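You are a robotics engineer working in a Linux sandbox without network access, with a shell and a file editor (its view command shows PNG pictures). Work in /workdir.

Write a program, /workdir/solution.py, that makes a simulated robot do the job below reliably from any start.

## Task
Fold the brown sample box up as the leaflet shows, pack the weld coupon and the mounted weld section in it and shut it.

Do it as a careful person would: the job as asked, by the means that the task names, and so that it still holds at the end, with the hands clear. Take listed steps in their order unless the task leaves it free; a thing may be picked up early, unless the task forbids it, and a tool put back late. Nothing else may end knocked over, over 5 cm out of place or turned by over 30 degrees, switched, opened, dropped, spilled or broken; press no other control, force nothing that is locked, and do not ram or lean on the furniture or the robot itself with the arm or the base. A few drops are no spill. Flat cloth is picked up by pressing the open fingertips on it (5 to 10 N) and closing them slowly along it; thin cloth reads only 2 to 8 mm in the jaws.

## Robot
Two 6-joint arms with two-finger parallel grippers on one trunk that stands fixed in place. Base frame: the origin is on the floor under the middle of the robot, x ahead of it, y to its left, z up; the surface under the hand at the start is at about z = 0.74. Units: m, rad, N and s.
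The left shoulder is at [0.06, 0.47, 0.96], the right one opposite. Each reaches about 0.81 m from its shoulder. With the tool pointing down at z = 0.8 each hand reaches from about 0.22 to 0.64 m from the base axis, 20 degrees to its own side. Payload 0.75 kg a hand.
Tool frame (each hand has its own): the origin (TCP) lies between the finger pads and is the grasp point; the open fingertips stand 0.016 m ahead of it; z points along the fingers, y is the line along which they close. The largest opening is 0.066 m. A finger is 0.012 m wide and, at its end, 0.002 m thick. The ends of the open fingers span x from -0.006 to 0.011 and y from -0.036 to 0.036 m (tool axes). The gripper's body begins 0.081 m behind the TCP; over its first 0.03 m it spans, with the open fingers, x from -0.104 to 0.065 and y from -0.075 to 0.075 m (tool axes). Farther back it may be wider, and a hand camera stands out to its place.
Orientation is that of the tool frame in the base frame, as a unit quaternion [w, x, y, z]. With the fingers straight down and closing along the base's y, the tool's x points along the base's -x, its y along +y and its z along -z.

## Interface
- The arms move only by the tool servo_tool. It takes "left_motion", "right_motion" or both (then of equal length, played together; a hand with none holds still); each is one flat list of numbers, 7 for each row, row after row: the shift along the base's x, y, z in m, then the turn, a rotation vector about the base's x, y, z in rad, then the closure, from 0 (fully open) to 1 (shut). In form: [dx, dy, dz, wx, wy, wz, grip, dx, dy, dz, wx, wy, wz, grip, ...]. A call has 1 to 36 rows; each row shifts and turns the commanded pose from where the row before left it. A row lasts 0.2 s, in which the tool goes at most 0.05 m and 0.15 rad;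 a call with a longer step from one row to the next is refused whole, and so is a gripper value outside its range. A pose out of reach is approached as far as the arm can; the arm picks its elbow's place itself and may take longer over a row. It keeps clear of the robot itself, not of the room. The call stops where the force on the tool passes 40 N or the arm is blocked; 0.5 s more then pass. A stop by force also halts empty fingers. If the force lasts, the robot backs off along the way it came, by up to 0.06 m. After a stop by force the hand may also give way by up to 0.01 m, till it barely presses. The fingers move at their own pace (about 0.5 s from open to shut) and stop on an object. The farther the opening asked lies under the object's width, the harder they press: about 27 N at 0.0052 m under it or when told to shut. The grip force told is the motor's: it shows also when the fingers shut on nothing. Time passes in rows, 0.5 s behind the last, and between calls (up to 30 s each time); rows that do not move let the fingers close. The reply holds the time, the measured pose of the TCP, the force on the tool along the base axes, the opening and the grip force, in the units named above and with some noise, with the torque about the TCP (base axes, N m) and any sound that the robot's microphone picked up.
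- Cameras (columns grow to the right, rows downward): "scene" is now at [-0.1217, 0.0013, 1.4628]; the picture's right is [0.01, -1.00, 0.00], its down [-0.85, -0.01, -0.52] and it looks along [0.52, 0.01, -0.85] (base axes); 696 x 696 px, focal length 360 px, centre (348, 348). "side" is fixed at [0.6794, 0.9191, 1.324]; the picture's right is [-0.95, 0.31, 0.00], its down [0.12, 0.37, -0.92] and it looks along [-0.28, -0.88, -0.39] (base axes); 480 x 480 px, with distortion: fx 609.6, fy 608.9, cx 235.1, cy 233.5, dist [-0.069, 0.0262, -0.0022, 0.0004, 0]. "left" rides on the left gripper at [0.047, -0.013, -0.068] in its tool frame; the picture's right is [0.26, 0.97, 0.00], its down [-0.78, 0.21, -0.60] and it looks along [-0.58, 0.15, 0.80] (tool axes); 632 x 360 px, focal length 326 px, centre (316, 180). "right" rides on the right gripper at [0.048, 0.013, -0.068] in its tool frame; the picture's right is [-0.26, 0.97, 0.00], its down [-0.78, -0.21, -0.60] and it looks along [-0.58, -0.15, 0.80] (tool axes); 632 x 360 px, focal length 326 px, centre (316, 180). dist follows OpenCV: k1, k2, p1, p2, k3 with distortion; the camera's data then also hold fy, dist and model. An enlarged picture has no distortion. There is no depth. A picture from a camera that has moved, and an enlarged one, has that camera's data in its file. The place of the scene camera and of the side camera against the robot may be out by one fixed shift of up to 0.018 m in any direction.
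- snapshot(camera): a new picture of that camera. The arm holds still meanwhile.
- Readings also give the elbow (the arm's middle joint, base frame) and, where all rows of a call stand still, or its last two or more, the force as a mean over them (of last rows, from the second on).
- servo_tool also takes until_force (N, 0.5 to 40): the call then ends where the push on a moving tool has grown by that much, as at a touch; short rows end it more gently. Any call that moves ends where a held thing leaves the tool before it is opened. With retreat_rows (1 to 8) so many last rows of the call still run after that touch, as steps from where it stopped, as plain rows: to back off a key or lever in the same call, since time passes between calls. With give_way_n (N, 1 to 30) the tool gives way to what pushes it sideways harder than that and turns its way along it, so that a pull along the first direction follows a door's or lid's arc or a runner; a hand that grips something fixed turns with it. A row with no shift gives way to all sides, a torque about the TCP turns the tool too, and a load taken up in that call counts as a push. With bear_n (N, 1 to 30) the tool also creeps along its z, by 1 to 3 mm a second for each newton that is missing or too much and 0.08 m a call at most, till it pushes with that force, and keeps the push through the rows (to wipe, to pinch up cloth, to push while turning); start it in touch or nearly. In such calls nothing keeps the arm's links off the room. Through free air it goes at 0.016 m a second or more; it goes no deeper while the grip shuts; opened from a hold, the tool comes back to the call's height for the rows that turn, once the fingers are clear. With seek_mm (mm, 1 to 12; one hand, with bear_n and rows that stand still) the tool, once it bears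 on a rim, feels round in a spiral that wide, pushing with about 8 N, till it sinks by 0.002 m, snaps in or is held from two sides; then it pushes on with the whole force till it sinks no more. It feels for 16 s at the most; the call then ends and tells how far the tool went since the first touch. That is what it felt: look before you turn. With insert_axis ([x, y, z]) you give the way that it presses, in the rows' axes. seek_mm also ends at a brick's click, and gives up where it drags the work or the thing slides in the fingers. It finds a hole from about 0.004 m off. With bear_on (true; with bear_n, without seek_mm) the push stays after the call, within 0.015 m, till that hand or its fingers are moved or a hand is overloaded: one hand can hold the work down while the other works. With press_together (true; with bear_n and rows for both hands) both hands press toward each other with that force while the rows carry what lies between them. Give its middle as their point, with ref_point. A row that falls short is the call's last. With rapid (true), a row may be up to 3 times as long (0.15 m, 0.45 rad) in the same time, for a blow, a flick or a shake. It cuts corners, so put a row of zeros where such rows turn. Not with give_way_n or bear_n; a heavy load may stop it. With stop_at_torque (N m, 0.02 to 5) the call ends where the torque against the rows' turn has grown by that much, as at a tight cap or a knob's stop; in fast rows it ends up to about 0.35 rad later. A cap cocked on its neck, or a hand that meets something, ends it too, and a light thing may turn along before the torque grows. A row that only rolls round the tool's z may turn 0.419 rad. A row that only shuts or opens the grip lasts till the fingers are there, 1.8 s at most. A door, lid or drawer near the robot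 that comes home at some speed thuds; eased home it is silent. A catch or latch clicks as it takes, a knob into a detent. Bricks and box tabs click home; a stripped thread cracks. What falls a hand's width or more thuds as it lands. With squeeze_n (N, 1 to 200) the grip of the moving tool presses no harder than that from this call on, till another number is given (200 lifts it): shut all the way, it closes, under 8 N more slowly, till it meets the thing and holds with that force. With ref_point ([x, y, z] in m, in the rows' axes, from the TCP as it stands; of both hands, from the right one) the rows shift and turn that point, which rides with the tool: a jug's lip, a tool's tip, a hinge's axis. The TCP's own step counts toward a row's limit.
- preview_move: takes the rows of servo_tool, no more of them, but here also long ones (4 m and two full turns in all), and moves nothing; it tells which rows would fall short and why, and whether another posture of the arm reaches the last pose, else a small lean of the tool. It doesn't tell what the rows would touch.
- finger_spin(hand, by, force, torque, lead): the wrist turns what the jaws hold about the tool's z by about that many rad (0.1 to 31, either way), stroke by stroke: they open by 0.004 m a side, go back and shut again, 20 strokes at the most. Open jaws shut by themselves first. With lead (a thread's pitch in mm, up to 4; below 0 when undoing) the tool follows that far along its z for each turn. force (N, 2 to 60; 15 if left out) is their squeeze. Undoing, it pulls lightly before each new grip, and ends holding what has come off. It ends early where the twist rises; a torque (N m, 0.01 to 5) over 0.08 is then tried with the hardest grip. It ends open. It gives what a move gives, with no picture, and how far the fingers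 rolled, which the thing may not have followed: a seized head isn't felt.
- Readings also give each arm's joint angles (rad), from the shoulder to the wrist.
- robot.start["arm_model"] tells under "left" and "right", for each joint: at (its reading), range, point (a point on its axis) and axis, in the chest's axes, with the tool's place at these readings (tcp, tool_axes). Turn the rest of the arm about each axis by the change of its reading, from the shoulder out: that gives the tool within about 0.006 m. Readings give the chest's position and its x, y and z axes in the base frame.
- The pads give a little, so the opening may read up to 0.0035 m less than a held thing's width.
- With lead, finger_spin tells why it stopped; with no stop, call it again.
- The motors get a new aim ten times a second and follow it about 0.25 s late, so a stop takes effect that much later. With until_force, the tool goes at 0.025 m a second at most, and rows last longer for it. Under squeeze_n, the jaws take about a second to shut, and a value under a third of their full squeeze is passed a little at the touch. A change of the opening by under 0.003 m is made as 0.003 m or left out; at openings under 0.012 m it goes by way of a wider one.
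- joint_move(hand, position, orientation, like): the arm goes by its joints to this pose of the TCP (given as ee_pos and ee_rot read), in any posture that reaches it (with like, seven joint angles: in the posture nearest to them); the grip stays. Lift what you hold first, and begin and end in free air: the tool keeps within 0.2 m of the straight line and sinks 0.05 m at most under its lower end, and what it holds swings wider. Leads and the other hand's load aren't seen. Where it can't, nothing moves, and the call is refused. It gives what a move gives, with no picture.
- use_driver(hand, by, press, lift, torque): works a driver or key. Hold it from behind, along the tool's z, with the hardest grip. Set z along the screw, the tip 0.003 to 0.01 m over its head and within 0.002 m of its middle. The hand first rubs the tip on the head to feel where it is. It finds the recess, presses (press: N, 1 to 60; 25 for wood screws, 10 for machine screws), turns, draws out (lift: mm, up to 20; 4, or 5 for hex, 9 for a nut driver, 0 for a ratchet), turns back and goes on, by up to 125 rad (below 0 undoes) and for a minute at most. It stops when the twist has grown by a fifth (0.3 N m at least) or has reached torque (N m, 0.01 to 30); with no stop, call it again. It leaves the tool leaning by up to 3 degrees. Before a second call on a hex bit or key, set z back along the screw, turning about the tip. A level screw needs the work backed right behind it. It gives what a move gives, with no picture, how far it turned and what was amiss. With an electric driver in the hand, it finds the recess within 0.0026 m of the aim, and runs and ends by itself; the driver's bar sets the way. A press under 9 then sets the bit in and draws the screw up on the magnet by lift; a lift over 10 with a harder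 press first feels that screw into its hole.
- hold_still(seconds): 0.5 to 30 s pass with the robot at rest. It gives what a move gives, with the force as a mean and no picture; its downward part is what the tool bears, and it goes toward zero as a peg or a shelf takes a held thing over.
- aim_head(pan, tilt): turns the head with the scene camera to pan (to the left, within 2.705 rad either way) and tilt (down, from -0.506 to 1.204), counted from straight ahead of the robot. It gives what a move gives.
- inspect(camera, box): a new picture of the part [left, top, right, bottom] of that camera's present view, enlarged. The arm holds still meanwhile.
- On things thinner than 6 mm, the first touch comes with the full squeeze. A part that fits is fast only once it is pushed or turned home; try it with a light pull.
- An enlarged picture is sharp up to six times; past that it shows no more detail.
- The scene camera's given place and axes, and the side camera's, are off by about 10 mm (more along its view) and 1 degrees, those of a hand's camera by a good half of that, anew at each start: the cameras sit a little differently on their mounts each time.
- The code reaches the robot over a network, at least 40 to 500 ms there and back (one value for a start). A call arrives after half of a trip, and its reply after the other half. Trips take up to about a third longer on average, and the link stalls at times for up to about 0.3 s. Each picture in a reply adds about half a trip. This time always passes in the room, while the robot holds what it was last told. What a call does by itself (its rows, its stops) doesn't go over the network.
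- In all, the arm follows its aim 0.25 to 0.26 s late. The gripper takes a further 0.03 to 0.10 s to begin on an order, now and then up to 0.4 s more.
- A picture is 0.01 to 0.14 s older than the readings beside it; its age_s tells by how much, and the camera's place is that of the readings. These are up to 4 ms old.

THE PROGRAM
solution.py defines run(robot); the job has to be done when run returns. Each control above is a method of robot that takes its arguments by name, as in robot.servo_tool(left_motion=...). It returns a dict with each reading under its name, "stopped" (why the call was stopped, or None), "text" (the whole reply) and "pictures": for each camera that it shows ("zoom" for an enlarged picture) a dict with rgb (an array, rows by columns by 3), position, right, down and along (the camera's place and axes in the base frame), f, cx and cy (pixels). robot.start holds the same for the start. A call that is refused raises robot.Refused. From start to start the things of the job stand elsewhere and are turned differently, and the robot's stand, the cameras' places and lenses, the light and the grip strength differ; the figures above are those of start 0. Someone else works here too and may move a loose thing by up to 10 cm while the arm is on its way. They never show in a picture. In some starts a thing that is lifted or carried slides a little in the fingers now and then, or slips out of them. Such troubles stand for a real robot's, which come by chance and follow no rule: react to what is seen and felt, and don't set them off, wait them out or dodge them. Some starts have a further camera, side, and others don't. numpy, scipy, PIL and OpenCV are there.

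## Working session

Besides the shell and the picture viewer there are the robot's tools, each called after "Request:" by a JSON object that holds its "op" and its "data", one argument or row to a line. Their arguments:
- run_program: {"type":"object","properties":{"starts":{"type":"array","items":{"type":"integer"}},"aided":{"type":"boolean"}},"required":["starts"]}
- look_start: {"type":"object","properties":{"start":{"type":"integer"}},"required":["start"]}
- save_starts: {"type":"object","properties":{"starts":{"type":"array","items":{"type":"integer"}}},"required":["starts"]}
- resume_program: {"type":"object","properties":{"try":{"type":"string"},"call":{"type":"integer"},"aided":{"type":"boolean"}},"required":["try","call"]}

Start 0 reads:
time_s: 0.0
left_ee_pos: [0.286, 0.0346, 1.0523]
left_ee_rot: [-0.003, 0.003, 1.0, 0.007]
left_force: [1.1, -0.2, -0.4]
left_moment: [0.02, 0.0, 0.03]
left_gripper_width: 0.066
left_grip_force: 0.0
left_joint angles: [1.091, 0.517, 0.0, 0.85, 0.0, 1.791, 1.086]
left_elbow: [0.1521, 0.2918, 1.191]
right_ee_pos: [0.4058, -0.3134, 1.0567]
right_ee_rot: [-0.007, -0.001, 1.0, -0.004]
right_force: [0.0, 0.5, 0.0]
right_moment: [-0.01, 0.01, -0.03]
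right_gripper_width: 0.066
right_grip_force: 0.1
right_joint angles: [0.426, 0.077, 0.0, 1.487, 0.0, 1.592, 0.422]
right_elbow: [0.1351, -0.4359, 1.2539]
chest position: [-0.0, 0.0, 0.96]
chest axes: [[1.0, 0.0, 0.0], [0.0, 1.0, 0.0], [0.0, 0.0, 1.0]]
head pan, tilt: [0.014, 1.025]
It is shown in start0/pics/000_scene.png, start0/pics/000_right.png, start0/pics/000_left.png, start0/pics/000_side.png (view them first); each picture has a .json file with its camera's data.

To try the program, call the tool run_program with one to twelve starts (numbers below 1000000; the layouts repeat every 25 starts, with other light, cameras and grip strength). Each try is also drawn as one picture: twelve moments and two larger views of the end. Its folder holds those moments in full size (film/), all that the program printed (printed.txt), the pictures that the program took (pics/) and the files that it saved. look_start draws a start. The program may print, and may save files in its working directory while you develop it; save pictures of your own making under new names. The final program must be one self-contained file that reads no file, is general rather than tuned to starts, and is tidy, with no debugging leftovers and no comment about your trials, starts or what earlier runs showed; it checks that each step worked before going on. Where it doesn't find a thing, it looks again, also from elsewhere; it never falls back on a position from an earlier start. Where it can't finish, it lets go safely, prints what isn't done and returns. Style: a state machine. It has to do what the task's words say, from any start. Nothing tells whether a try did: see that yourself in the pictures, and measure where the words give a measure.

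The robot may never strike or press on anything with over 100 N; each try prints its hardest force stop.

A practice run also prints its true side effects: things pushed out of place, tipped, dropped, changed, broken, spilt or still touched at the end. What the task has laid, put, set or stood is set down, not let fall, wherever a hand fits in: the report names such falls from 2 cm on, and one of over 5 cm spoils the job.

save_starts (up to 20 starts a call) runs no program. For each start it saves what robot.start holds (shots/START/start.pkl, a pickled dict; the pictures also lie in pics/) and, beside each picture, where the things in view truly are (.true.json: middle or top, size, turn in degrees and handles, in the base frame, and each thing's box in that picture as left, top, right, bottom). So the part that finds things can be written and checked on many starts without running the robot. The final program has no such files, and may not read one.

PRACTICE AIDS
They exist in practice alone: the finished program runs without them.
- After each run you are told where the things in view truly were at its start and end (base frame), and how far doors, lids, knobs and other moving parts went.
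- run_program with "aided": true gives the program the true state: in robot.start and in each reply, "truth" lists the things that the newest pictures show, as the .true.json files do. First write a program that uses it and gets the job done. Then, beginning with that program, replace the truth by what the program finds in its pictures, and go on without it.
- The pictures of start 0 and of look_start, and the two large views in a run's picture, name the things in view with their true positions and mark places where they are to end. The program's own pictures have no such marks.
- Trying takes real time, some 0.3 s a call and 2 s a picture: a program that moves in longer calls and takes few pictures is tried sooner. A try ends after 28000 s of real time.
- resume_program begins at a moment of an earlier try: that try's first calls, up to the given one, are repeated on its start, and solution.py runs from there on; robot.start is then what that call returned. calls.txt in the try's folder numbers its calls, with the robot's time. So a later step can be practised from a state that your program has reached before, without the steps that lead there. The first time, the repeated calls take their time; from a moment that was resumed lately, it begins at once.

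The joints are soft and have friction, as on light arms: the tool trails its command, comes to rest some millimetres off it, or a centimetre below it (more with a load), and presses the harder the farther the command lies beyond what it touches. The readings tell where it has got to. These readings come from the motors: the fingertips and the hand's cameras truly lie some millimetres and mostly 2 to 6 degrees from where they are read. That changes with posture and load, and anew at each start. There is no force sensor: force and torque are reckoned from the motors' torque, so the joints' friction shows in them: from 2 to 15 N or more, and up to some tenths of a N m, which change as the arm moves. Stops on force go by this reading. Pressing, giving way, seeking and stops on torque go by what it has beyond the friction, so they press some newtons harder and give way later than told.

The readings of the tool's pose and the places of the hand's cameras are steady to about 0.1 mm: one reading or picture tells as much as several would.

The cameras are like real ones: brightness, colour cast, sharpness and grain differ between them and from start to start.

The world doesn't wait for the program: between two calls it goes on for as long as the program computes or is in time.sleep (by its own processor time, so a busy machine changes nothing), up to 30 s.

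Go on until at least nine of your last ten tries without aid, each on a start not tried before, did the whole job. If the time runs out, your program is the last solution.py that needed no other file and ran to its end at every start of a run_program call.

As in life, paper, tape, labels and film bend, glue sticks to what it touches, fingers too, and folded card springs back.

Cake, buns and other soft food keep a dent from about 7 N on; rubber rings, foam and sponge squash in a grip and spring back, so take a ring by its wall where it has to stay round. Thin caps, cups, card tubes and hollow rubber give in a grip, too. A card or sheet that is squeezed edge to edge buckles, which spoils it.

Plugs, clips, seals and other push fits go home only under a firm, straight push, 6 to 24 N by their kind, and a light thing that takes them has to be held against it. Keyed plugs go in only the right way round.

```bash
cd /workdir; ls -laR . | head -50; for f in start0/pics/*.json; do echo $f; cat $f; echo; done; nproc; free -g; python3 -V
```

```text
.:
total 16
drwxr-xr-x  4 agent agent 4096 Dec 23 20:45 .
drwxr-xr-x 22 root  root  4096 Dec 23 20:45 ..
drwxr-xr-x  2 agent agent 4096 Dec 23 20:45 pics
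drwxr-xr-x  3 agent agent 4096 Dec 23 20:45 start0

./pics:
total 8
drwxr-xr-x 2 agent agent 4096 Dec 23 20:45 .
drwxr-xr-x 4 agent agent 4096 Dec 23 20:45 ..

./start0:
total 12
drwxr-xr-x 3 agent agent 4096 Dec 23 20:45 .
drwxr-xr-x 4 agent agent 4096 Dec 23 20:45 ..
drwxr-xr-x 2 agent agent 4096 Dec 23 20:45 pics

./start0/pics:
total 1656
drwxr-xr-x 2 agent agent   4096 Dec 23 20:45 .
drwxr-xr-x 3 agent agent   4096 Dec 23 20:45 ..
-rw-r--r-- 1 agent agent    196 Jan  1  1970 000_left.json
-rw-r--r-- 1 agent agent 319007 Jan  1  1970 000_left.png
-rw-r--r-- 1 agent agent    199 Jan  1  1970 000_right.json
-rw-r--r-- 1 agent agent 312224 Jan  1  1970 000_right.png
-rw-r--r-- 1 agent agent    199 Jan  1  1970 000_scene.json
-rw-r--r-- 1 agent agent 708702 Jan  1  1970 000_scene.png
-rw-r--r-- 1 agent agent    271 Jan  1  1970 000_side.json
-rw-r--r-- 1 agent agent 321012 Jan  1  1970 000_side.png
start0/pics/000_left.json
{"position": [0.2384, 0.0217, 1.1199], "right": [-0.2507, 0.9679, 0.0165], "down": [0.7819, 0.1924, 0.593], "along": [0.5708, 0.1616, -0.805], "f": 326.1, "cx": 316.0, "cy": 180.0, "age_s": 0.035}
start0/pics/000_right.json
{"position": [0.359, -0.2995, 1.125], "right": [0.2547, 0.9669, -0.0095], "down": [0.7845, -0.2008, 0.5867], "along": [0.5654, -0.1568, -0.8098], "f": 326.1, "cx": 316.0, "cy": 180.0, "age_s": 0.044}
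start0/pics/000_scene.json
{"position": [-0.1217, 0.0013, 1.4628], "right": [0.0142, -0.9999, 0.0], "down": [-0.8541, -0.0121, -0.5199], "along": [0.5199, 0.0074, -0.8542], "f": 360.4, "cx": 348.0, "cy": 348.0, "age_s": 0.026}
start0/pics/000_side.json
{"position": [0.6794, 0.9191, 1.324], "right": [-0.9512, 0.3087, 0.0], "down": [0.121, 0.3727, -0.92], "along": [-0.284, -0.8751, -0.3918], "f": 609.6, "cx": 235.1, "cy": 233.5, "fy": 608.9, "dist": [-0.069, 0.0262, -0.0022, 0.0004, 0], "model": "radial", "age_s": 0.075}
2
               total        used        free      shared  buff/cache   available
Mem:               3           0           3           0           0           3
Swap:              0           0           0
Python 3.13.15
```

View /workdir/start0/pics/000_scene.png

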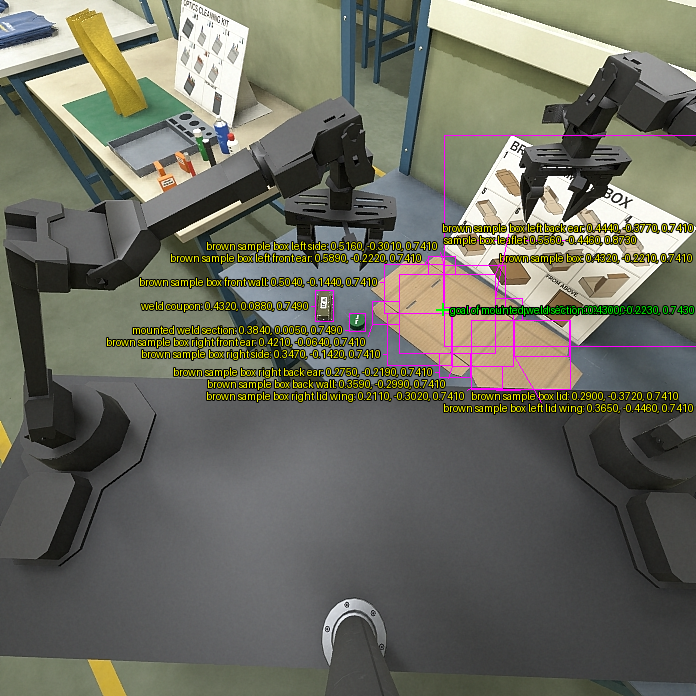

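View /workdir/start0/pics/000_right.png

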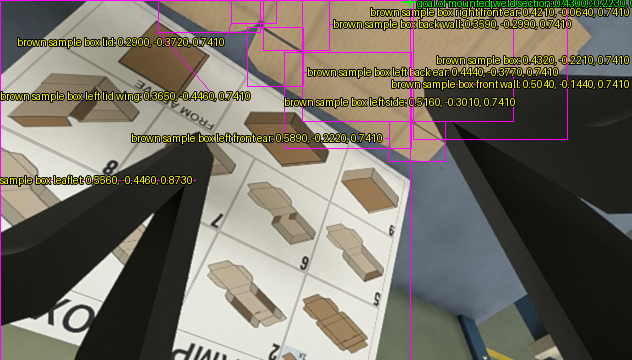

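View /workdir/start0/pics/000_left.png

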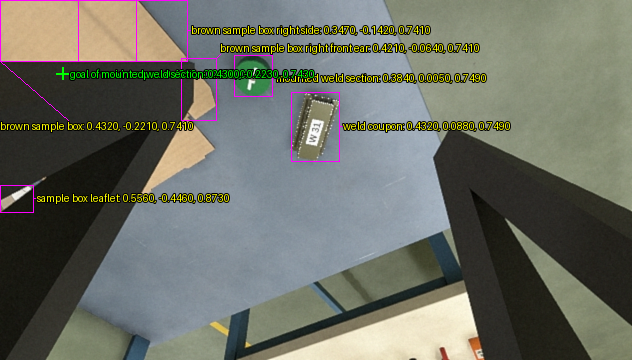

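View /workdir/start0/pics/000_side.png

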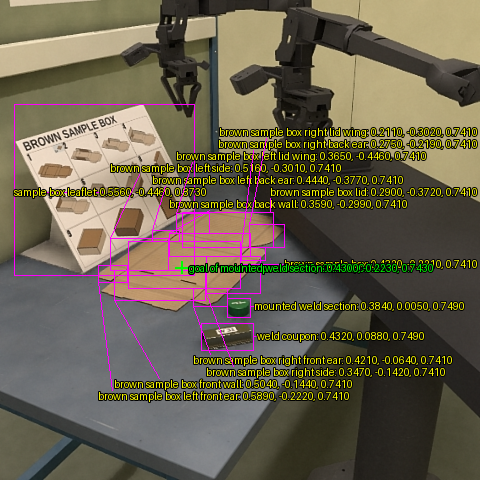

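Request:
{"op": "save_starts", "data": {
  "starts": [0,1,2,3,4,5,6,7,8,9,10,11,12]
}}

```text
shots/0: start.pkl, pics/000_scene.true.json, pics/000_right.true.json, pics/000_left.true.json, pics/000_side.true.json
shots/1: start.pkl, pics/000_scene.true.json, pics/000_right.true.json, pics/000_left.true.json, pics/000_side.true.json
shots/2: start.pkl, pics/000_scene.true.json, pics/000_right.true.json, pics/000_left.true.json, pics/000_side.true.json
shots/3: start.pkl, pics/000_scene.true.json, pics/000_right.true.json, pics/000_left.true.json, pics/000_side.true.json
shots/4: start.pkl, pics/000_scene.true.json, pics/000_right.true.json, pics/000_left.true.json, pics/000_side.true.json
shots/5: start.pkl, pics/000_scene.true.json, pics/000_right.true.json, pics/000_left.true.json, pics/000_side.true.json
shots/6: start.pkl, pics/000_scene.true.json, pics/000_right.true.json, pics/000_left.true.json, pics/000_side.true.json
shots/7: start.pkl, pics/000_scene.true.json, pics/000_right.true.json, pics/000_left.true.json, pics/000_side.true.json
shots/8: start.pkl, pics/000_scene.true.json, pics/000_right.true.json, pics/000_left.true.json, pics/000_side.true.json
shots/9: start.pkl, pics/000_scene.true.json, pics/000_right.true.json, pics/000_left.true.json, pics/000_side.true.json
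shots/10: start.pkl, pics/000_scene.true.json, pics/000_right.true.json, pics/000_left.true.json, pics/000_side.true.json
shots/11: start.pkl, pics/000_scene.true.json, pics/000_right.true.json, pics/000_left.true.json, pics/000_side.true.json
shots/12: start.pkl, pics/000_scene.true.json, pics/000_right.true.json, pics/000_left.true.json, pics/000_side.true.json
```

```bash
cd /workdir; ls -R shots | head -40; cat shots/0/pics/*scene*.true.json; pip list 2>/dev/null
```

```text
shots:
0
1
10
11
12
2
3
4
5
6
7
8
9

shots/0:
pics
start.pkl

shots/0/pics:
000_left.json
000_left.png
000_left.true.json
000_right.json
000_right.png
000_right.true.json
000_scene.json
000_scene.png
000_scene.true.json
000_side.json
000_side.png
000_side.true.json

shots/1:
pics
start.pkl

shots/1/pics:
000_left.json
000_left.png
{"time_s": 0.0, "things": [{"name": "brown sample box", "centre": [0.432, -0.221, 0.741], "size": [0.183, 0.163, 0.003], "yaw": 137.0, "tilt": 0, "foot_top_z": [0.74, 0.743], "box": [399, 274, 495, 353]}, {"name": "weld coupon", "centre": [0.432, 0.088, 0.749], "size": [0.08, 0.042, 0.019], "yaw": -180.0, "tilt": 0, "foot_top_z": [0.74, 0.759], "box": [315, 290, 333, 321]}, {"name": "brown sample box inside", "top": [0.43, -0.223, 0.743], "size": [0.156, 0.126], "yaw": 137.0}, {"name": "mounted weld section", "centre": [0.384, 0.005, 0.749], "size": [0.04, 0.04, 0.019], "yaw": 178.0, "tilt": 0, "foot_top_z": [0.74, 0.759], "box": [349, 313, 365, 331]}, {"name": "sample box leaflet", "centre": [0.556, -0.446, 0.873], "size": [0.42, 0.193, 0.265], "yaw": -137.0, "tilt": 0, "foot_top_z": [0.74, 1.005], "box": [444, 135, 696, 346]}, {"name": "brown sample box back wall", "centre": [0.359, -0.299, 0.741], "moves": "turns", "axis": [-0.73, 0.68, 0.0], "pivot": [0.376, -0.281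, 0.741], "now": -0.0, "shut_open": [90.0, 0.0], "box": [452, 308, 513, 366]}, {"name": "brown sample box left back ear", "centre": [0.444, -0.377, 0.741], "handles": [[0.423, -0.386, 0.741]], "moves": "turns", "axis": [-0.73, 0.68, 0.0], "pivot": [0.463, -0.358, 0.741], "now": 0.0, "shut_open": [90.0, 0.0], "box": [495, 298, 522, 320]}, {"name": "brown sample box left side", "centre": [0.516, -0.301, 0.741], "moves": "turns", "axis": [-0.68, -0.73, 0.0], "pivot": [0.498, -0.284, 0.741], "now": 0.0, "shut_open": [90.0, 0.0], "box": [444, 265, 505, 307]}, {"name": "brown sample box lid", "centre": [0.29, -0.372, 0.741], "moves": "turns", "axis": [-0.73, 0.68, 0.0], "pivot": [0.343, -0.316, 0.741], "now": 0.0, "shut_open": [90.0, 0.0], "box": [471, 320, 570, 389]}, {"name": "brown sample box left lid wing", "centre": [0.365, -0.446, 0.741], "handles": [[0.368, -0.464, 0.741]], "moves": "turns", "axis": [-0.68, -0.73, 0.0], "pivot": [0.354, -0.431, 0.741], "now": 0.0, "shut_open": [90.0, 0.0], "box": [514, 320, 569, 356]}, {"name": "brown sample box right front ear", "centre": [0.421, -0.064, 0.741], "handles": [[0.44, -0.05, 0.741]], "moves": "turns", "axis": [0.73, -0.68, 0.0], "pivot": [0.4, -0.085, 0.741], "now": -0.0, "shut_open": [90.0, 0.0], "box": [372, 301, 399, 324]}, {"name": "brown sample box right back ear", "centre": [0.275, -0.219, 0.741], "handles": [[0.264, -0.237, 0.741]], "moves": "turns", "axis": [-0.73, 0.68, 0.0], "pivot": [0.293, -0.199, 0.741], "now": 0.0, "shut_open": [90.0, 0.0], "box": [439, 353, 470, 377]}, {"name": "brown sample box right side", "centre": [0.347, -0.142, 0.741], "moves": "turns", "axis": [0.68, 0.73, 0.0], "pivot": [0.365, -0.159, 0.741], "now": 0.0, "shut_open": [90.0, 0.0], "box": [387, 313, 451, 365]}, {"name": "brown sample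 box right lid wing", "centre": [0.211, -0.302, 0.741], "handles": [[0.194, -0.301, 0.741]], "moves": "turns", "axis": [0.68, 0.73, 0.0], "pivot": [0.227, -0.312, 0.741], "now": 0.0, "shut_open": [90.0, 0.0], "box": [471, 366, 502, 388]}, {"name": "brown sample box front wall", "centre": [0.504, -0.144, 0.741], "moves": "turns", "axis": [0.73, -0.68, 0.0], "pivot": [0.487, -0.162, 0.741], "now": -0.0, "shut_open": [90.0, 0.0], "box": [384, 264, 443, 313]}, {"name": "brown sample box left front ear", "centre": [0.589, -0.222, 0.741], "handles": [[0.598, -0.199, 0.741]], "moves": "turns", "axis": [0.73, -0.68, 0.0], "pivot": [0.57, -0.244, 0.741], "now": -0.0, "shut_open": [90.0, 0.0], "box": [428, 256, 455, 274]}]}
```

Request:
{"op": "save_starts", "data": {
  "starts": [13,14,15,16,17,18,19,20,21,22,23,24]
}}

```text
shots/13: start.pkl, pics/000_scene.true.json, pics/000_right.true.json, pics/000_left.true.json, pics/000_side.true.json
shots/14: start.pkl, pics/000_scene.true.json, pics/000_right.true.json, pics/000_left.true.json, pics/000_side.true.json
shots/15: start.pkl, pics/000_scene.true.json, pics/000_right.true.json, pics/000_left.true.json, pics/000_side.true.json
shots/16: start.pkl, pics/000_scene.true.json, pics/000_right.true.json, pics/000_left.true.json, pics/000_side.true.json
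shots/17: start.pkl, pics/000_scene.true.json, pics/000_right.true.json, pics/000_left.true.json, pics/000_side.true.json
shots/18: start.pkl, pics/000_scene.true.json, pics/000_right.true.json, pics/000_left.true.json, pics/000_side.true.json
shots/19: start.pkl, pics/000_scene.true.json, pics/000_right.true.json, pics/000_left.true.json, pics/000_side.true.json
shots/20: start.pkl, pics/000_scene.true.json, pics/000_right.true.json, pics/000_left.true.json, pics/000_side.true.json
shots/21: start.pkl, pics/000_scene.true.json, pics/000_right.true.json, pics/000_left.true.json, pics/000_side.true.json
shots/22: start.pkl, pics/000_scene.true.json, pics/000_right.true.json, pics/000_left.true.json, pics/000_side.true.json
shots/23: start.pkl, pics/000_scene.true.json, pics/000_right.true.json, pics/000_left.true.json, pics/000_side.true.json
shots/24: start.pkl, pics/000_scene.true.json, pics/000_right.true.json, pics/000_left.true.json, pics/000_side.true.json
```

```bash
cd /workdir; python3 -c "
import pickle,json,numpy as np
d=pickle.load(open('shots/0/start.pkl','rb'))
for k,v in d.items():
    if k=='pictures': print(k,{c:list(p.keys()) for c,p in v.items()})
    else: print(k,':',v)
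"; python3 -c "import cv2,scipy,numpy;print(cv2.__version__,scipy.__version__,numpy.__version__)"; python3 -c "import matplotlib" ; python3 -c "import mujoco"; python3 -c "import torch"; which gcc g++
```

```text
stopped : None
text : time_s: 0.0
left_ee_pos: [0.286, 0.0346, 1.0523]
left_ee_rot: [-0.003, 0.003, 1.0, 0.007]
left_force: [1.1, -0.2, -0.4]
left_moment: [0.02, 0.0, 0.03]
left_gripper_width: 0.066
left_grip_force: 0.0
left_joint angles: [1.091, 0.517, 0.0, 0.85, 0.0, 1.791, 1.086]
left_elbow: [0.1521, 0.2918, 1.191]
right_ee_pos: [0.4058, -0.3134, 1.0567]
right_ee_rot: [-0.007, -0.001, 1.0, -0.004]
right_force: [0.0, 0.5, 0.0]
right_moment: [-0.01, 0.01, -0.03]
right_gripper_width: 0.066
right_grip_force: 0.1
right_joint angles: [0.426, 0.077, 0.0, 1.487, 0.0, 1.592, 0.422]
right_elbow: [0.1351, -0.4359, 1.2539]
chest position: [-0.0, 0.0, 0.96]
chest axes: [[1.0, 0.0, 0.0], [0.0, 1.0, 0.0], [0.0, 0.0, 1.0]]
head pan, tilt: [0.014, 1.025]
time_s : 0.0
left_ee_pos : [0.286, 0.0346, 1.0523]
left_ee_rot : [-0.003, 0.003, 1.0, 0.007]
left_force : [1.1, -0.2, -0.4]
left_moment : [0.02, 0.0, 0.03]
left_gripper_width : 0.066
left_grip_force : 0.0
left_joint angles : [1.091, 0.517, 0.0, 0.85, 0.0, 1.791, 1.086]
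left_elbow : [0.1521, 0.2918, 1.191]
right_ee_pos : [0.4058, -0.3134, 1.0567]
right_ee_rot : [-0.007, -0.001, 1.0, -0.004]
right_force : [0.0, 0.5, 0.0]
right_moment : [-0.01, 0.01, -0.03]
right_gripper_width : 0.066
right_grip_force : 0.1
right_joint angles : [0.426, 0.077, 0.0, 1.487, 0.0, 1.592, 0.422]
right_elbow : [0.1351, -0.4359, 1.2539]
chest position : [-0.0, 0.0, 0.96]
chest axes : [[1.0, 0.0, 0.0], [0.0, 1.0, 0.0], [0.0, 0.0, 1.0]]
head pan, tilt : [0.014, 1.025]
pictures {'scene': ['position', 'right', 'down', 'along', 'f', 'cx', 'cy', 'age_s', 'rgb'], 'right': ['position', 'right', 'down', 'along', 'f', 'cx', 'cy', 'age_s', 'rgb'], 'left': ['position', 'right', 'down', 'along', 'f', 'cx', 'cy', 'age_s', 'rgb'], 'side': ['position', 'right', 'down', 'along', 'f', 'cx', 'cy', 'fy', 'dist', 'model', 'age_s', 'rgb']}
arm_model : {'left': {'at': [1.09153, 0.51697, 0.0, 0.85067, 0.00087, 1.79071, 1.08594], 'range': [[-3.05433, 3.05433], [-1.81514, 1.22173], [0.0, 0.0], [0.03491, 3.10669], [-3.05433, 3.05433], [-1.8326, 2.19911], [-3.05433, 3.05433]], 'point': [[0.06, 0.47, -0.048], [0.06, 0.47, 0.0], [0.06, 0.47, 0.0], [0.1522, 0.2925, 0.2313], [0.2426, 0.1187, 0.2717], [0.2877, 0.0317, 0.2918], [0.2869, 0.0333, 0.1871]], 'axis': [[0.0, 0.0, -1.0], [0.8873, 0.4611, 0.0], [0.0, 0.0, 0.0], [0.8873, 0.4611, 0.0], [-0.4516, 0.8691, -0.2016], [0.8874, 0.461, -0.0008], [0.0085, -0.0146, 0.9999]], 'slides': [False, False, False, False, False, False, False], 'tcp': [0.2861, 0.0346, 0.0921], 'tool_axes': [[-1.0, 0.005, 0.0077], [0.0051, 0.9999, 0.0145], [-0.0077, 0.0146, -0.9999]]}, 'right': {'at': [0.42534, 0.07767, 0.0, 1.48702, 0.00017, 1.59244, 0.42272], 'range': [[-3.05433, 3.05433], [-1.81514, 1.22173], [0.0, 0.0], [0.03491, 3.10669], [-3.05433, 3.05433], [-1.8326, 2.19911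], [-3.05433, 3.05433]], 'point': [[0.06, -0.47, -0.0481], [0.06, -0.47, 0.0], [0.06, -0.47, 0.0], [0.1353, -0.4359, 0.2945], [0.3174, -0.3534, 0.2957], [0.4085, -0.3121, 0.2963], [0.407, -0.3127, 0.1916]], 'axis': [[0.0, 0.0, 1.0], [-0.4127, 0.9109, 0.0], [0.0, 0.0, 0.0], [-0.4127, 0.9109, 0.0], [0.9109, 0.4127, 0.0061], [-0.4127, 0.9109, 0.0002], [-0.0143, -0.0063, -0.9999]], 'slides': [False, False, False, False, False, False, False], 'tcp': [0.4058, -0.3133, 0.0966], 'tool_axes': [[-0.9999, -0.0019, 0.0135], [-0.002, 1.0, -0.0063], [-0.0135, -0.0063, -0.9999]]}}
4.12.0 1.16.1 2.3.5Traceback (most recent call last):
  File "<string>", line 1, in <module>
    import matplotlib
ModuleNotFoundError: No module named 'matplotlib'
Traceback (most recent call last):
  File "<string>", line 1, in <module>
    import torch
ModuleNotFoundError: No module named 'torch'
which: no gcc in (/usr/local/sbin:/usr/local/bin:/usr/sbin:/usr/bin:/sbin:/bin)
which: no g++ in (/usr/local/sbin:/usr/local/bin:/usr/sbin:/usr/bin:/sbin:/bin)
```

```bash
cd /workdir; python3 -c "import mujoco; print(mujoco.__version__)"; python3 - <<'E'
import json,glob,os,numpy as np,cv2
for s in range(25):
    T={}
    for f in glob.glob(f'shots/{s}/pics/*.true.json'):
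        for t in json.load(open(f))['things']: T[t['name']]=t
    b=T['brown sample box'];l=T.get('sample box leaflet');c=T['weld coupon'];m=T['mounted weld section']
    print(s,os.path.exists(f'shots/{s}/pics/000_side.png'),'box',b['centre'],b['size'],b['yaw'],'| leaf',l and l['centre'],l and l['yaw'],'| coup',c['centre'],c['size'],c['yaw'],'| sec',m['centre'],m['size'], len(T), [n for n in T if 'brown' not in n and n not in('sample box leaflet','weld coupon','mounted weld section')])
ims=[cv2.imread(f'shots/{s}/pics/000_scene.png') for s in range(25)]
for k in range(0,24,6):
    cv2.imwrite(f'/tmp/m{k}.png',np.vstack([np.hstack([i[:460] for i in ims[k+j*2:k+j*2+2]]) for j in range(3)]))
E
```

```text
3.10.0
0 True box [0.432, -0.221, 0.741] [0.183, 0.163, 0.003] 137.0 | leaf [0.556, -0.446, 0.873] -137.0 | coup [0.432, 0.088, 0.749] [0.08, 0.042, 0.019] -180.0 | sec [0.384, 0.005, 0.749] [0.04, 0.04, 0.019] 16 []
1 True box [0.417, -0.056, 0.741] [0.183, 0.163, 0.003] -173.0 | leaf None None | coup [0.362, 0.224, 0.749] [0.08, 0.042, 0.019] 52.0 | sec [0.574, 0.281, 0.749] [0.04, 0.04, 0.019] 16 []
2 True box [0.444, -0.081, 0.741] [0.183, 0.163, 0.003] -162.0 | leaf None None | coup [0.51, 0.349, 0.749] [0.08, 0.042, 0.019] -161.0 | sec [0.578, 0.233, 0.749] [0.04, 0.04, 0.019] 16 []
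3 True box [0.443, -0.053, 0.741] [0.183, 0.163, 0.003] 155.0 | leaf None None | coup [0.413, 0.255, 0.749] [0.08, 0.042, 0.019] -85.0 | sec [0.446, 0.36, 0.749] [0.04, 0.04, 0.019] 16 []
4 True box [0.473, 0.011, 0.741] [0.183, 0.163, 0.003] 171.0 | leaf None None | coup [0.34, 0.258, 0.749] [0.08, 0.042, 0.019] 82.0 | sec [0.484, 0.262, 0.749] [0.04, 0.04, 0.019] 16 []
5 True box [0.414, 0.003, 0.741] [0.183, 0.163, 0.003] 164.0 | leaf None None | coup [0.464, 0.272, 0.749] [0.08, 0.042, 0.019] -8.0 | sec [0.318, 0.209, 0.749] [0.04, 0.04, 0.019] 16 []
6 True box [0.427, -0.057, 0.741] [0.183, 0.163, 0.003] -154.0 | leaf None None | coup [0.644, 0.204, 0.749] [0.08, 0.042, 0.019] -98.0 | sec [0.487, 0.238, 0.749] [0.04, 0.04, 0.019] 16 []
7 True box [0.488, 0.043, 0.741] [0.183, 0.163, 0.003] 161.0 | leaf None None | coup [0.312, 0.314, 0.749] [0.08, 0.042, 0.019] -59.0 | sec [0.579, 0.288, 0.749] [0.04, 0.04, 0.019] 16 []
8 True box [0.403, -0.025, 0.741] [0.183, 0.163, 0.003] -159.0 | leaf None None | coup [0.388, 0.246, 0.749] [0.08, 0.042, 0.019] 166.0 | sec [0.532, 0.207, 0.749] [0.04, 0.04, 0.019] 16 []
9 True box [0.362, -0.177, 0.741] [0.183, 0.163, 0.003] 164.0 | leaf None None | coup [0.517, 0.048, 0.749] [0.08, 0.042, 0.019] 12.0 | sec [0.67, 0.137, 0.749] [0.04, 0.04, 0.019] 16 []
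10 True box [0.433, -0.084, 0.741] [0.183, 0.163, 0.003] 180.0 | leaf None None | coup [0.434, 0.28, 0.749] [0.08, 0.042, 0.019] 43.0 | sec [0.581, 0.296, 0.749] [0.04, 0.04, 0.019] 16 []
11 True box [0.435, 0.037, 0.741] [0.183, 0.163, 0.003] 165.0 | leaf None None | coup [0.573, 0.251, 0.749] [0.08, 0.042, 0.019] -176.0 | sec [0.345, 0.286, 0.749] [0.04, 0.04, 0.019] 16 []
12 True box [0.45, 0.012, 0.741] [0.183, 0.163, 0.003] -177.0 | leaf None None | coup [0.419, 0.276, 0.749] [0.08, 0.042, 0.019] 57.0 | sec [0.521, 0.313, 0.749] [0.04, 0.04, 0.019] 16 []
13 True box [0.404, -0.005, 0.741] [0.183, 0.163, 0.003] -152.0 | leaf None None | coup [0.522, 0.282, 0.749] [0.08, 0.042, 0.019] -127.0 | sec [0.389, 0.309, 0.749] [0.04, 0.04, 0.019] 16 []
14 True box [0.369, -0.098, 0.741] [0.183, 0.163, 0.003] 136.0 | leaf None None | coup [0.559, 0.104, 0.749] [0.08, 0.042, 0.019] -24.0 | sec [0.618, 0.179, 0.749] [0.04, 0.04, 0.019] 16 []
15 True box [0.339, -0.08, 0.741] [0.183, 0.163, 0.003] -36.0 | leaf None None | coup [0.518, 0.421, 0.749] [0.08, 0.042, 0.019] 169.0 | sec [0.35, 0.33, 0.749] [0.04, 0.04, 0.019] 16 []
16 True box [0.466, -0.05, 0.741] [0.183, 0.163, 0.003] -162.0 | leaf None None | coup [0.49, 0.306, 0.749] [0.08, 0.042, 0.019] -148.0 | sec [0.512, 0.216, 0.749] [0.04, 0.04, 0.019] 16 []
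17 True box [0.345, -0.15, 0.741] [0.183, 0.163, 0.003] 157.0 | leaf [0.65, -0.361, 0.873] -114.0 | coup [0.627, 0.124, 0.749] [0.08, 0.042, 0.019] 97.0 | sec [0.623, -0.09, 0.749] [0.04, 0.04, 0.019] 16 []
18 True box [0.415, -0.026, 0.741] [0.183, 0.163, 0.003] 151.0 | leaf None None | coup [0.415, 0.284, 0.749] [0.08, 0.042, 0.019] -66.0 | sec [0.552, 0.218, 0.749] [0.04, 0.04, 0.019] 16 []
19 True box [0.373, -0.007, 0.741] [0.183, 0.163, 0.003] 144.0 | leaf None None | coup [0.418, 0.223, 0.749] [0.08, 0.042, 0.019] 0.0 | sec [0.48, 0.296, 0.749] [0.04, 0.04, 0.019] 16 []
20 True box [0.378, -0.14, 0.741] [0.183, 0.163, 0.003] 128.0 | leaf None None | coup [0.557, 0.194, 0.749] [0.08, 0.042, 0.019] 22.0 | sec [0.592, 0.088, 0.749] [0.04, 0.04, 0.019] 16 []
21 True box [0.373, -0.007, 0.741] [0.183, 0.163, 0.003] -156.0 | leaf None None | coup [0.309, 0.227, 0.749] [0.08, 0.042, 0.019] 5.0 | sec [0.432, 0.24, 0.749] [0.04, 0.04, 0.019] 16 []
22 True box [0.308, 0.005, 0.741] [0.183, 0.163, 0.003] 160.0 | leaf None None | coup [0.266, 0.298, 0.749] [0.08, 0.042, 0.019] -58.0 | sec [0.561, 0.234, 0.749] [0.04, 0.04, 0.019] 16 []
23 True box [0.353, -0.002, 0.741] [0.183, 0.163, 0.003] -166.0 | leaf None None | coup [0.408, 0.263, 0.749] [0.08, 0.042, 0.019] -159.0 | sec [0.501, 0.241, 0.749] [0.04, 0.04, 0.019] 16 []
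24 True box [0.464, -0.066, 0.741] [0.183, 0.163, 0.003] 174.0 | leaf None None | coup [0.471, 0.224, 0.749] [0.08, 0.042, 0.019] -7.0 | sec [0.361, 0.294, 0.749] [0.04, 0.04, 0.019] 16 []
```

View /tmp/m0.png

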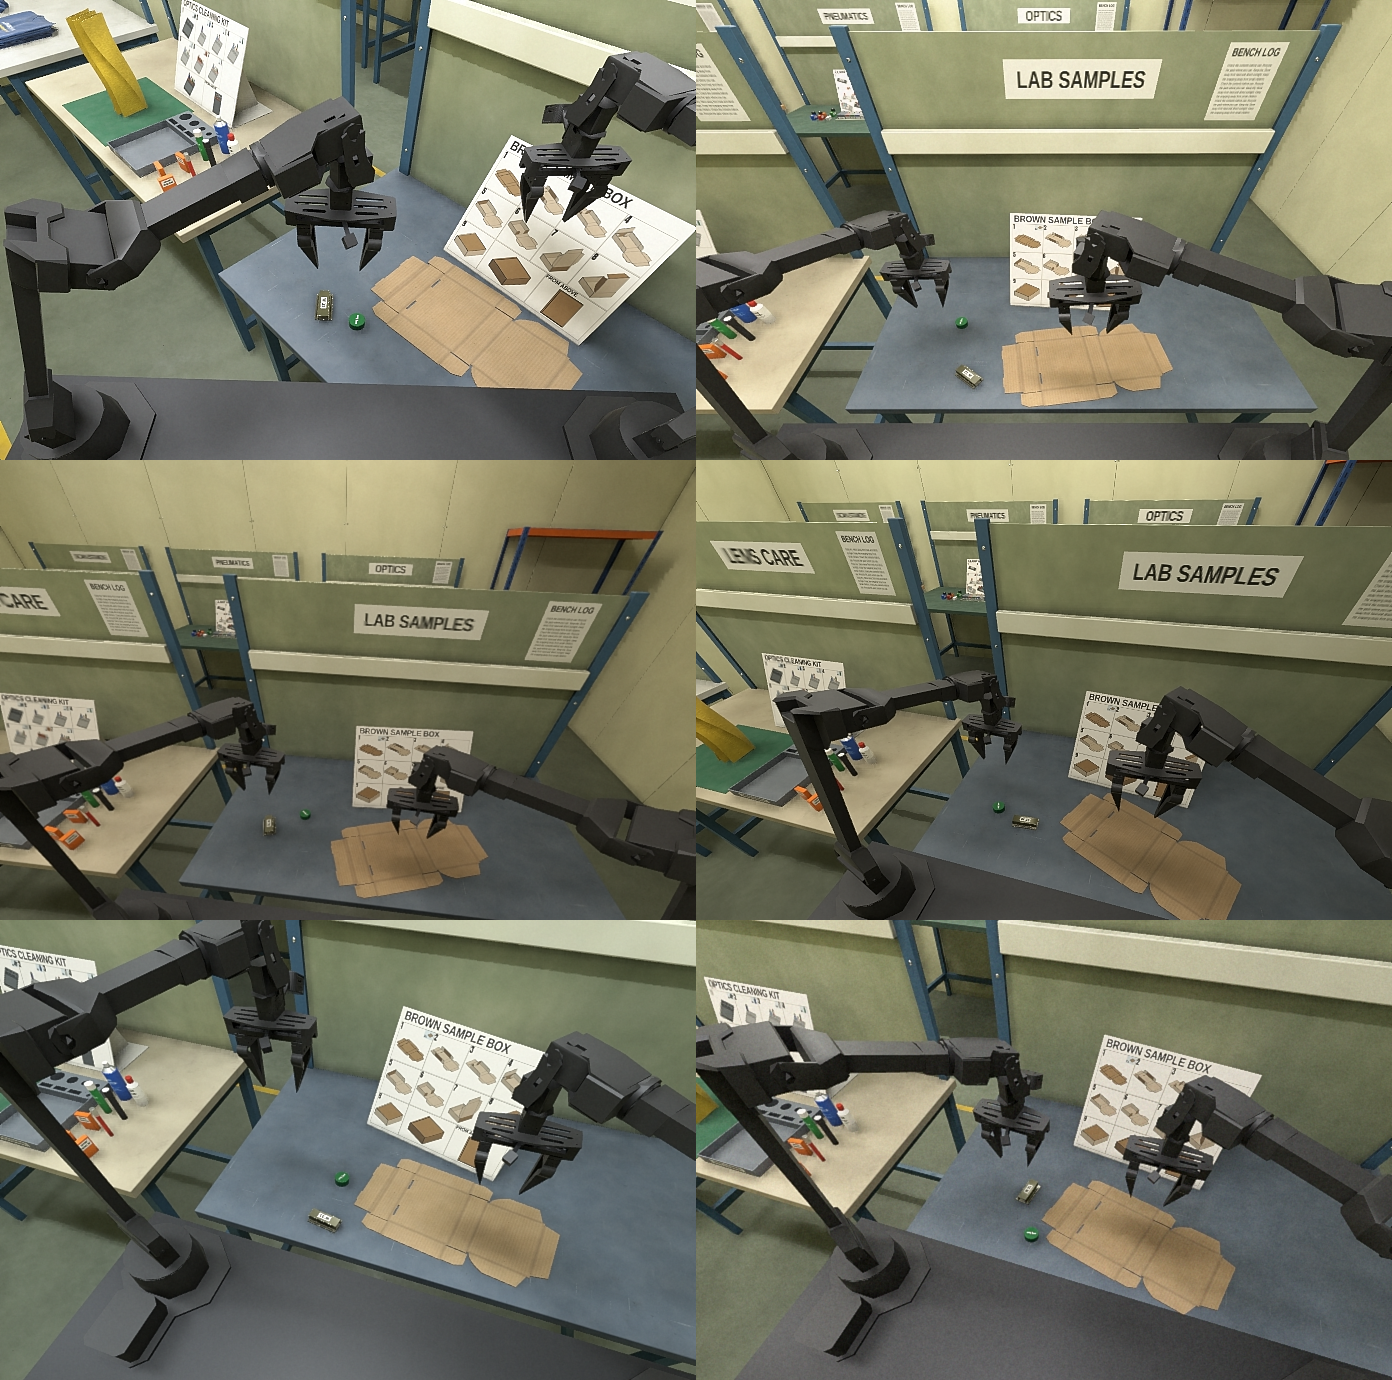

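View /tmp/m12.png

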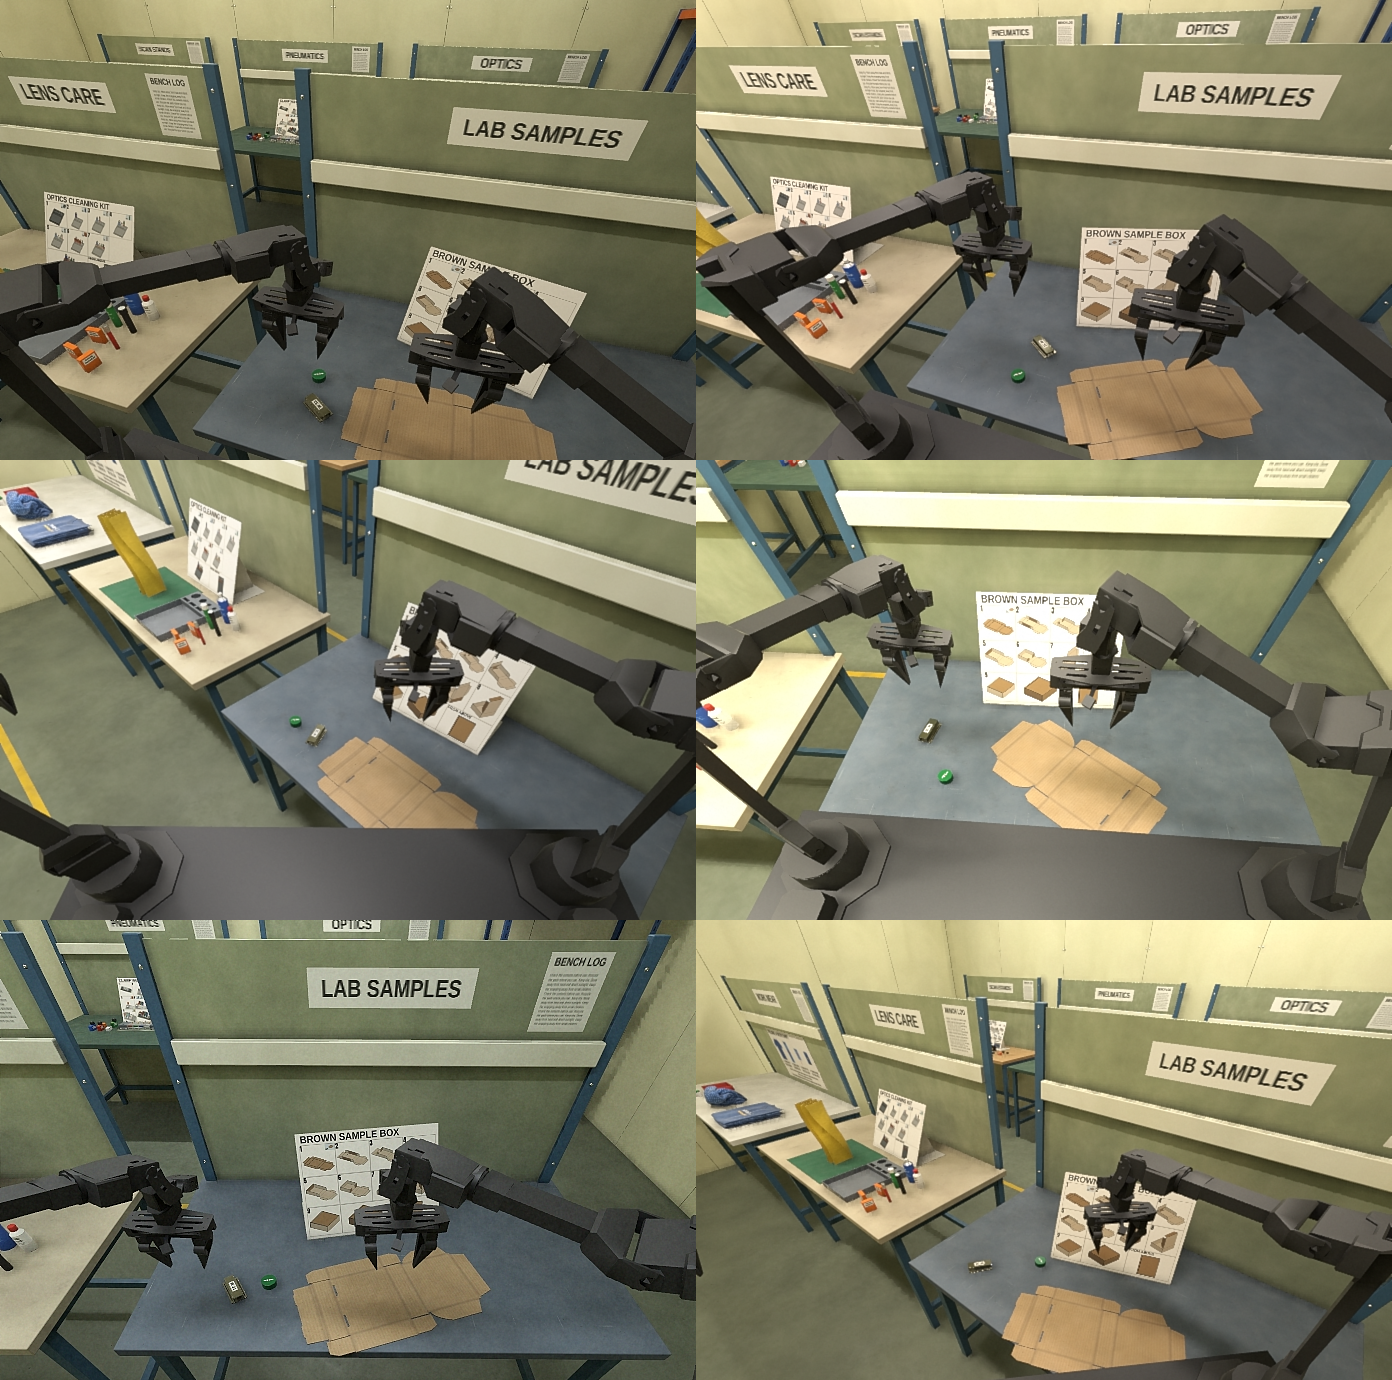

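```bash
cd /workdir; cat > solution.py <<'E'
import numpy as np, json
def run(robot):
    r=robot.start
    L=[];R=[]
    for i in range(8):
        L+= [-0.02,0.01,0,0,0,0,0]
        R+= [0.0,-0.045,0,0,0,0,0]
    r=robot.servo_tool(left_motion=L,right_motion=R)
    print(r['text'])
    print(r.keys(), r['pictures'].keys())
    print(json.dumps(r.get('truth')))
    r=robot.snapshot(camera='scene')
    print(r['text'])
    r=robot.inspect(camera='scene',box=[290,180,460,340])
    print({k:v for k,v in r['pictures']['zoom'].items() if k!='rgb'}, r['pictures']['zoom']['rgb'].shape)
    r=robot.inspect(camera='scene',box=[295,200,380,285])
    r=robot.inspect(camera='scene',box=[365,200,450,285])
    r=robot.inspect(camera='scene',box=[295,245,380,330])
    r=robot.inspect(camera='scene',box=[365,245,450,330])
    r=robot.inspect(camera='scene',box=[280,280,500,470])
E
```

```text
(no output)
```

Request:
{"op": "run_program", "data": {
  "starts": [16],
  "aided": true
}}

```text
start 16: the program ran to its end; ended at 3 s after 8 calls; force stops 0; side effects: none; picture: runs/003_start16/film.png
truly, at the start (base frame, m): brown sample box middle [0.466, -0.05, 0.741], turned -162.0 degrees; weld coupon middle [0.49, 0.306, 0.749], turned -148.0 degrees; brown sample box inside top [0.466, -0.051, 0.743], turned -162.0 degrees; mounted weld section middle [0.512, 0.216, 0.749], turned 113.0 degrees; brown sample box right side middle [0.355, -0.085, 0.741], turned to 0.0 degrees (shut 90.0, open 0.0); brown sample box right front ear middle [0.323, 0.017, 0.741], turned to -0.0 degrees (shut 90.0, open 0.0); brown sample box right back ear middle [0.388, -0.185, 0.741], turned to 0.0 degrees (shut 90.0, open 0.0); brown sample box front wall middle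 [0.433, 0.051, 0.741], turned to -0.0 degrees (shut 90.0, open 0.0); brown sample box back wall middle [0.498, -0.15, 0.741], turned to -0.0 degrees (shut 90.0, open 0.0); brown sample box inner wall middle [0.416, 0.103, 0.741], turned to 0.0 degrees (shut 90.0, open 0.0); brown sample box wall top middle [0.425, 0.077, 0.741], turned to -0.0 degrees (shut 90.0, open 0.0); brown sample box right lid wing middle [0.43, -0.281, 0.741], turned to 0.0 degrees (shut 90.0, open 0.0); brown sample box left side middle [0.576, -0.014, 0.741], turned to 0.0 degrees (shut 90.0, open 0.0); brown sample box lid middle [0.529, -0.246, 0.741], turned to 0.0 degrees (shut 90.0, open 0.0); brown sample box left front ear middle [0.542, 0.088, 0.741], turned to -0.0 degrees (shut 90.0, open 0.0); brown sample box left back ear middle [0.608, -0.114, 0.741], turned to 0.0 degrees (shut 90.0, open 0.0)
truly, at the end (base frame, m): brown sample box middle [0.466, -0.05, 0.741], turned -162.0 degrees; weld coupon middle [0.49, 0.306, 0.749], turned -148.0 degrees; brown sample box inside top [0.466, -0.051, 0.743], turned -162.0 degrees; mounted weld section middle [0.512, 0.216, 0.749], turned 113.0 degrees; brown sample box right lid wing middle [0.43, -0.281, 0.741], turned to 0.0 degrees (shut 90.0, open 0.0); brown sample box lid flap middle [0.558, -0.337, 0.741], turned to 0.0 degrees (shut 90.0, open 0.0); brown sample box right back ear middle [0.388, -0.185, 0.741], turned to 0.0 degrees (shut 90.0, open 0.0); brown sample box lid middle [0.529, -0.246, 0.741], turned to 0.0 degrees (shut 90.0, open 0.0); brown sample box back wall middle [0.498, -0.15, 0.741], turned to -0.0 degrees (shut 90.0, open 0.0); brown sample box inner wall middle [0.416, 0.103, 0.741], turned to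 0.0 degrees (shut 90.0, open 0.0); brown sample box right side middle [0.355, -0.085, 0.741], turned to 0.0 degrees (shut 90.0, open 0.0)
truly, parts that move: brown sample box right side turns from 90 (shut) to 0 (open) degrees: 0 at the start, 0 to 0 on the way, 0 at the end; brown sample box right front ear turns from 90 (shut) to 0 (open) degrees: -0 at the start, -0 to -0 on the way, -0 at the end; brown sample box right back ear turns from 90 (shut) to 0 (open) degrees: 0 at the start, 0 to 0 on the way, 0 at the end; brown sample box front wall turns from 90 (shut) to 0 (open) degrees: -0 at the start, -0 to -0 on the way, -0 at the end; brown sample box back wall turns from 90 (shut) to 0 (open) degrees: -0 at the start, -0 to -0 on the way, -0 at the end; brown sample box inner wall turns from 90 (shut) to 0 (open) degrees: 0 at the start, 0 to 0 on the way, 0 at the end; brown sample box wall top turns from 90 (shut) to 0 (open) degrees: -0 at the start, -0 to -0 on the way, -0 at the end; brown sample box right lid wing turns from 90 (shut) to 0 (open) degrees: 0 at the start, 0 to 0 on the way, 0 at the end
elbow', "left joints allow a turn about the tool's z of", "right joints allow a turn about the tool's z of", 'chest position', 'chest axes', 'head pan, tilt', 'truth', 'pictures']) dict_keys([])
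[{"name": "brown sample box", "centre": [0.466, -0.05, 0.741], "size": [0.183, 0.163, 0.003], "yaw": -162.0, "tilt": 0, "foot_top_z": [0.74, 0.743]}, {"name": "weld coupon", "centre": [0.49, 0.306, 0.749], "size": [0.08, 0.042, 0.019], "yaw": -148.0, "tilt": 0, "foot_top_z": [0.74, 0.759]}, {"name": "brown sample box inside", "top": [0.466, -0.051, 0.743], "size": [0.156, 0.126], "yaw": -162.0}, {"name": "mounted weld section", "centre": [0.512, 0.216, 0.749], "size": [0.04, 0.04, 0.019], "yaw": 113.0, "tilt": 0, "foot_top_z": [0.74, 0.759]}, {"name": "brown sample box right lid wing", "centre": [0.43, -0.281, 0.741], "handles": [[0.42, -0.296, 0.741]], "moves": "turns", "axis": [-0.31, 0.95, 0.0], "pivot": [0.446, -0.273, 0.741], "now": 0.0, "shut_open": [90.0, 0.0]}, {"name": "brown sample box lid flap", "centre": [0.558, -0.337, 0.741], "handles": [[0.562, -0.349, 0.741]], "moves": "turns", "axis": [-0.95, -0.31, 0.0], "pivot": [0.552, -0.319, 0.741], "now": 0.0, "shut_open": [90.0, 0.0]}, {"name": "brown sample box right back ear", "centre": [0.388, -0.185, 0.741], "handles": [[0.398, -0.203, 0.741]], "moves": "turns", "axis": [-0.95, -0.31, 0.0], "pivot": [0.379, -0.16, 0.741], "now": 0.0, "shut_open": [90.0, 0.0]}, {"name": "brown sample box lid", "centre": [0.529, -0.246, 0.741], "moves": "turns", "axis": [-0.95, -0.31, 0.0], "pivot": [0.505, -0.173, 0.741], "now": 0.0, "shut_open": [90.0, 0.0]}, {"name": "brown sample box back wall", "centre": [0.498, -0.15, 0.741], "moves": "turns", "axis": [-0.95, -0.31, 0.0], "pivot": [0.491, -0.127, 0.741], "now": -0.0, "shut_open": [90.0, 0.0]}, {"name": "brown sample box inner wall", "centre": [0.416, 0.103, 0.741], "handles": [[0.412, 0.118, 0.741]], "moves": "turns", "axis": [0.95, 0.31, 0.0], "pivot": [0.424, 0.08, 0.741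], "now": 0.0, "shut_open": [90.0, 0.0]}, {"name": "brown sample box right side", "centre": [0.355, -0.085, 0.741], "moves": "turns", "axis": [-0.31, 0.95, 0.0], "pivot": [0.378, -0.078, 0.741], "now": 0.0, "shut_open": [90.0, 0.0]}]
taken
{'position': array([-1.0610e-01,  8.0000e-04,  1.4802e+00]), 'right': array([ 0.0077, -1.    ,  0.    ]), 'down': array([-0.7435, -0.0057, -0.6687]), 'along': array([ 0.6687,  0.0052, -0.7435]), 'f': 1431.7, 'cx': 237.5, 'cy': 708.3, 'age_s': 0.054} (696, 696, 3)
```

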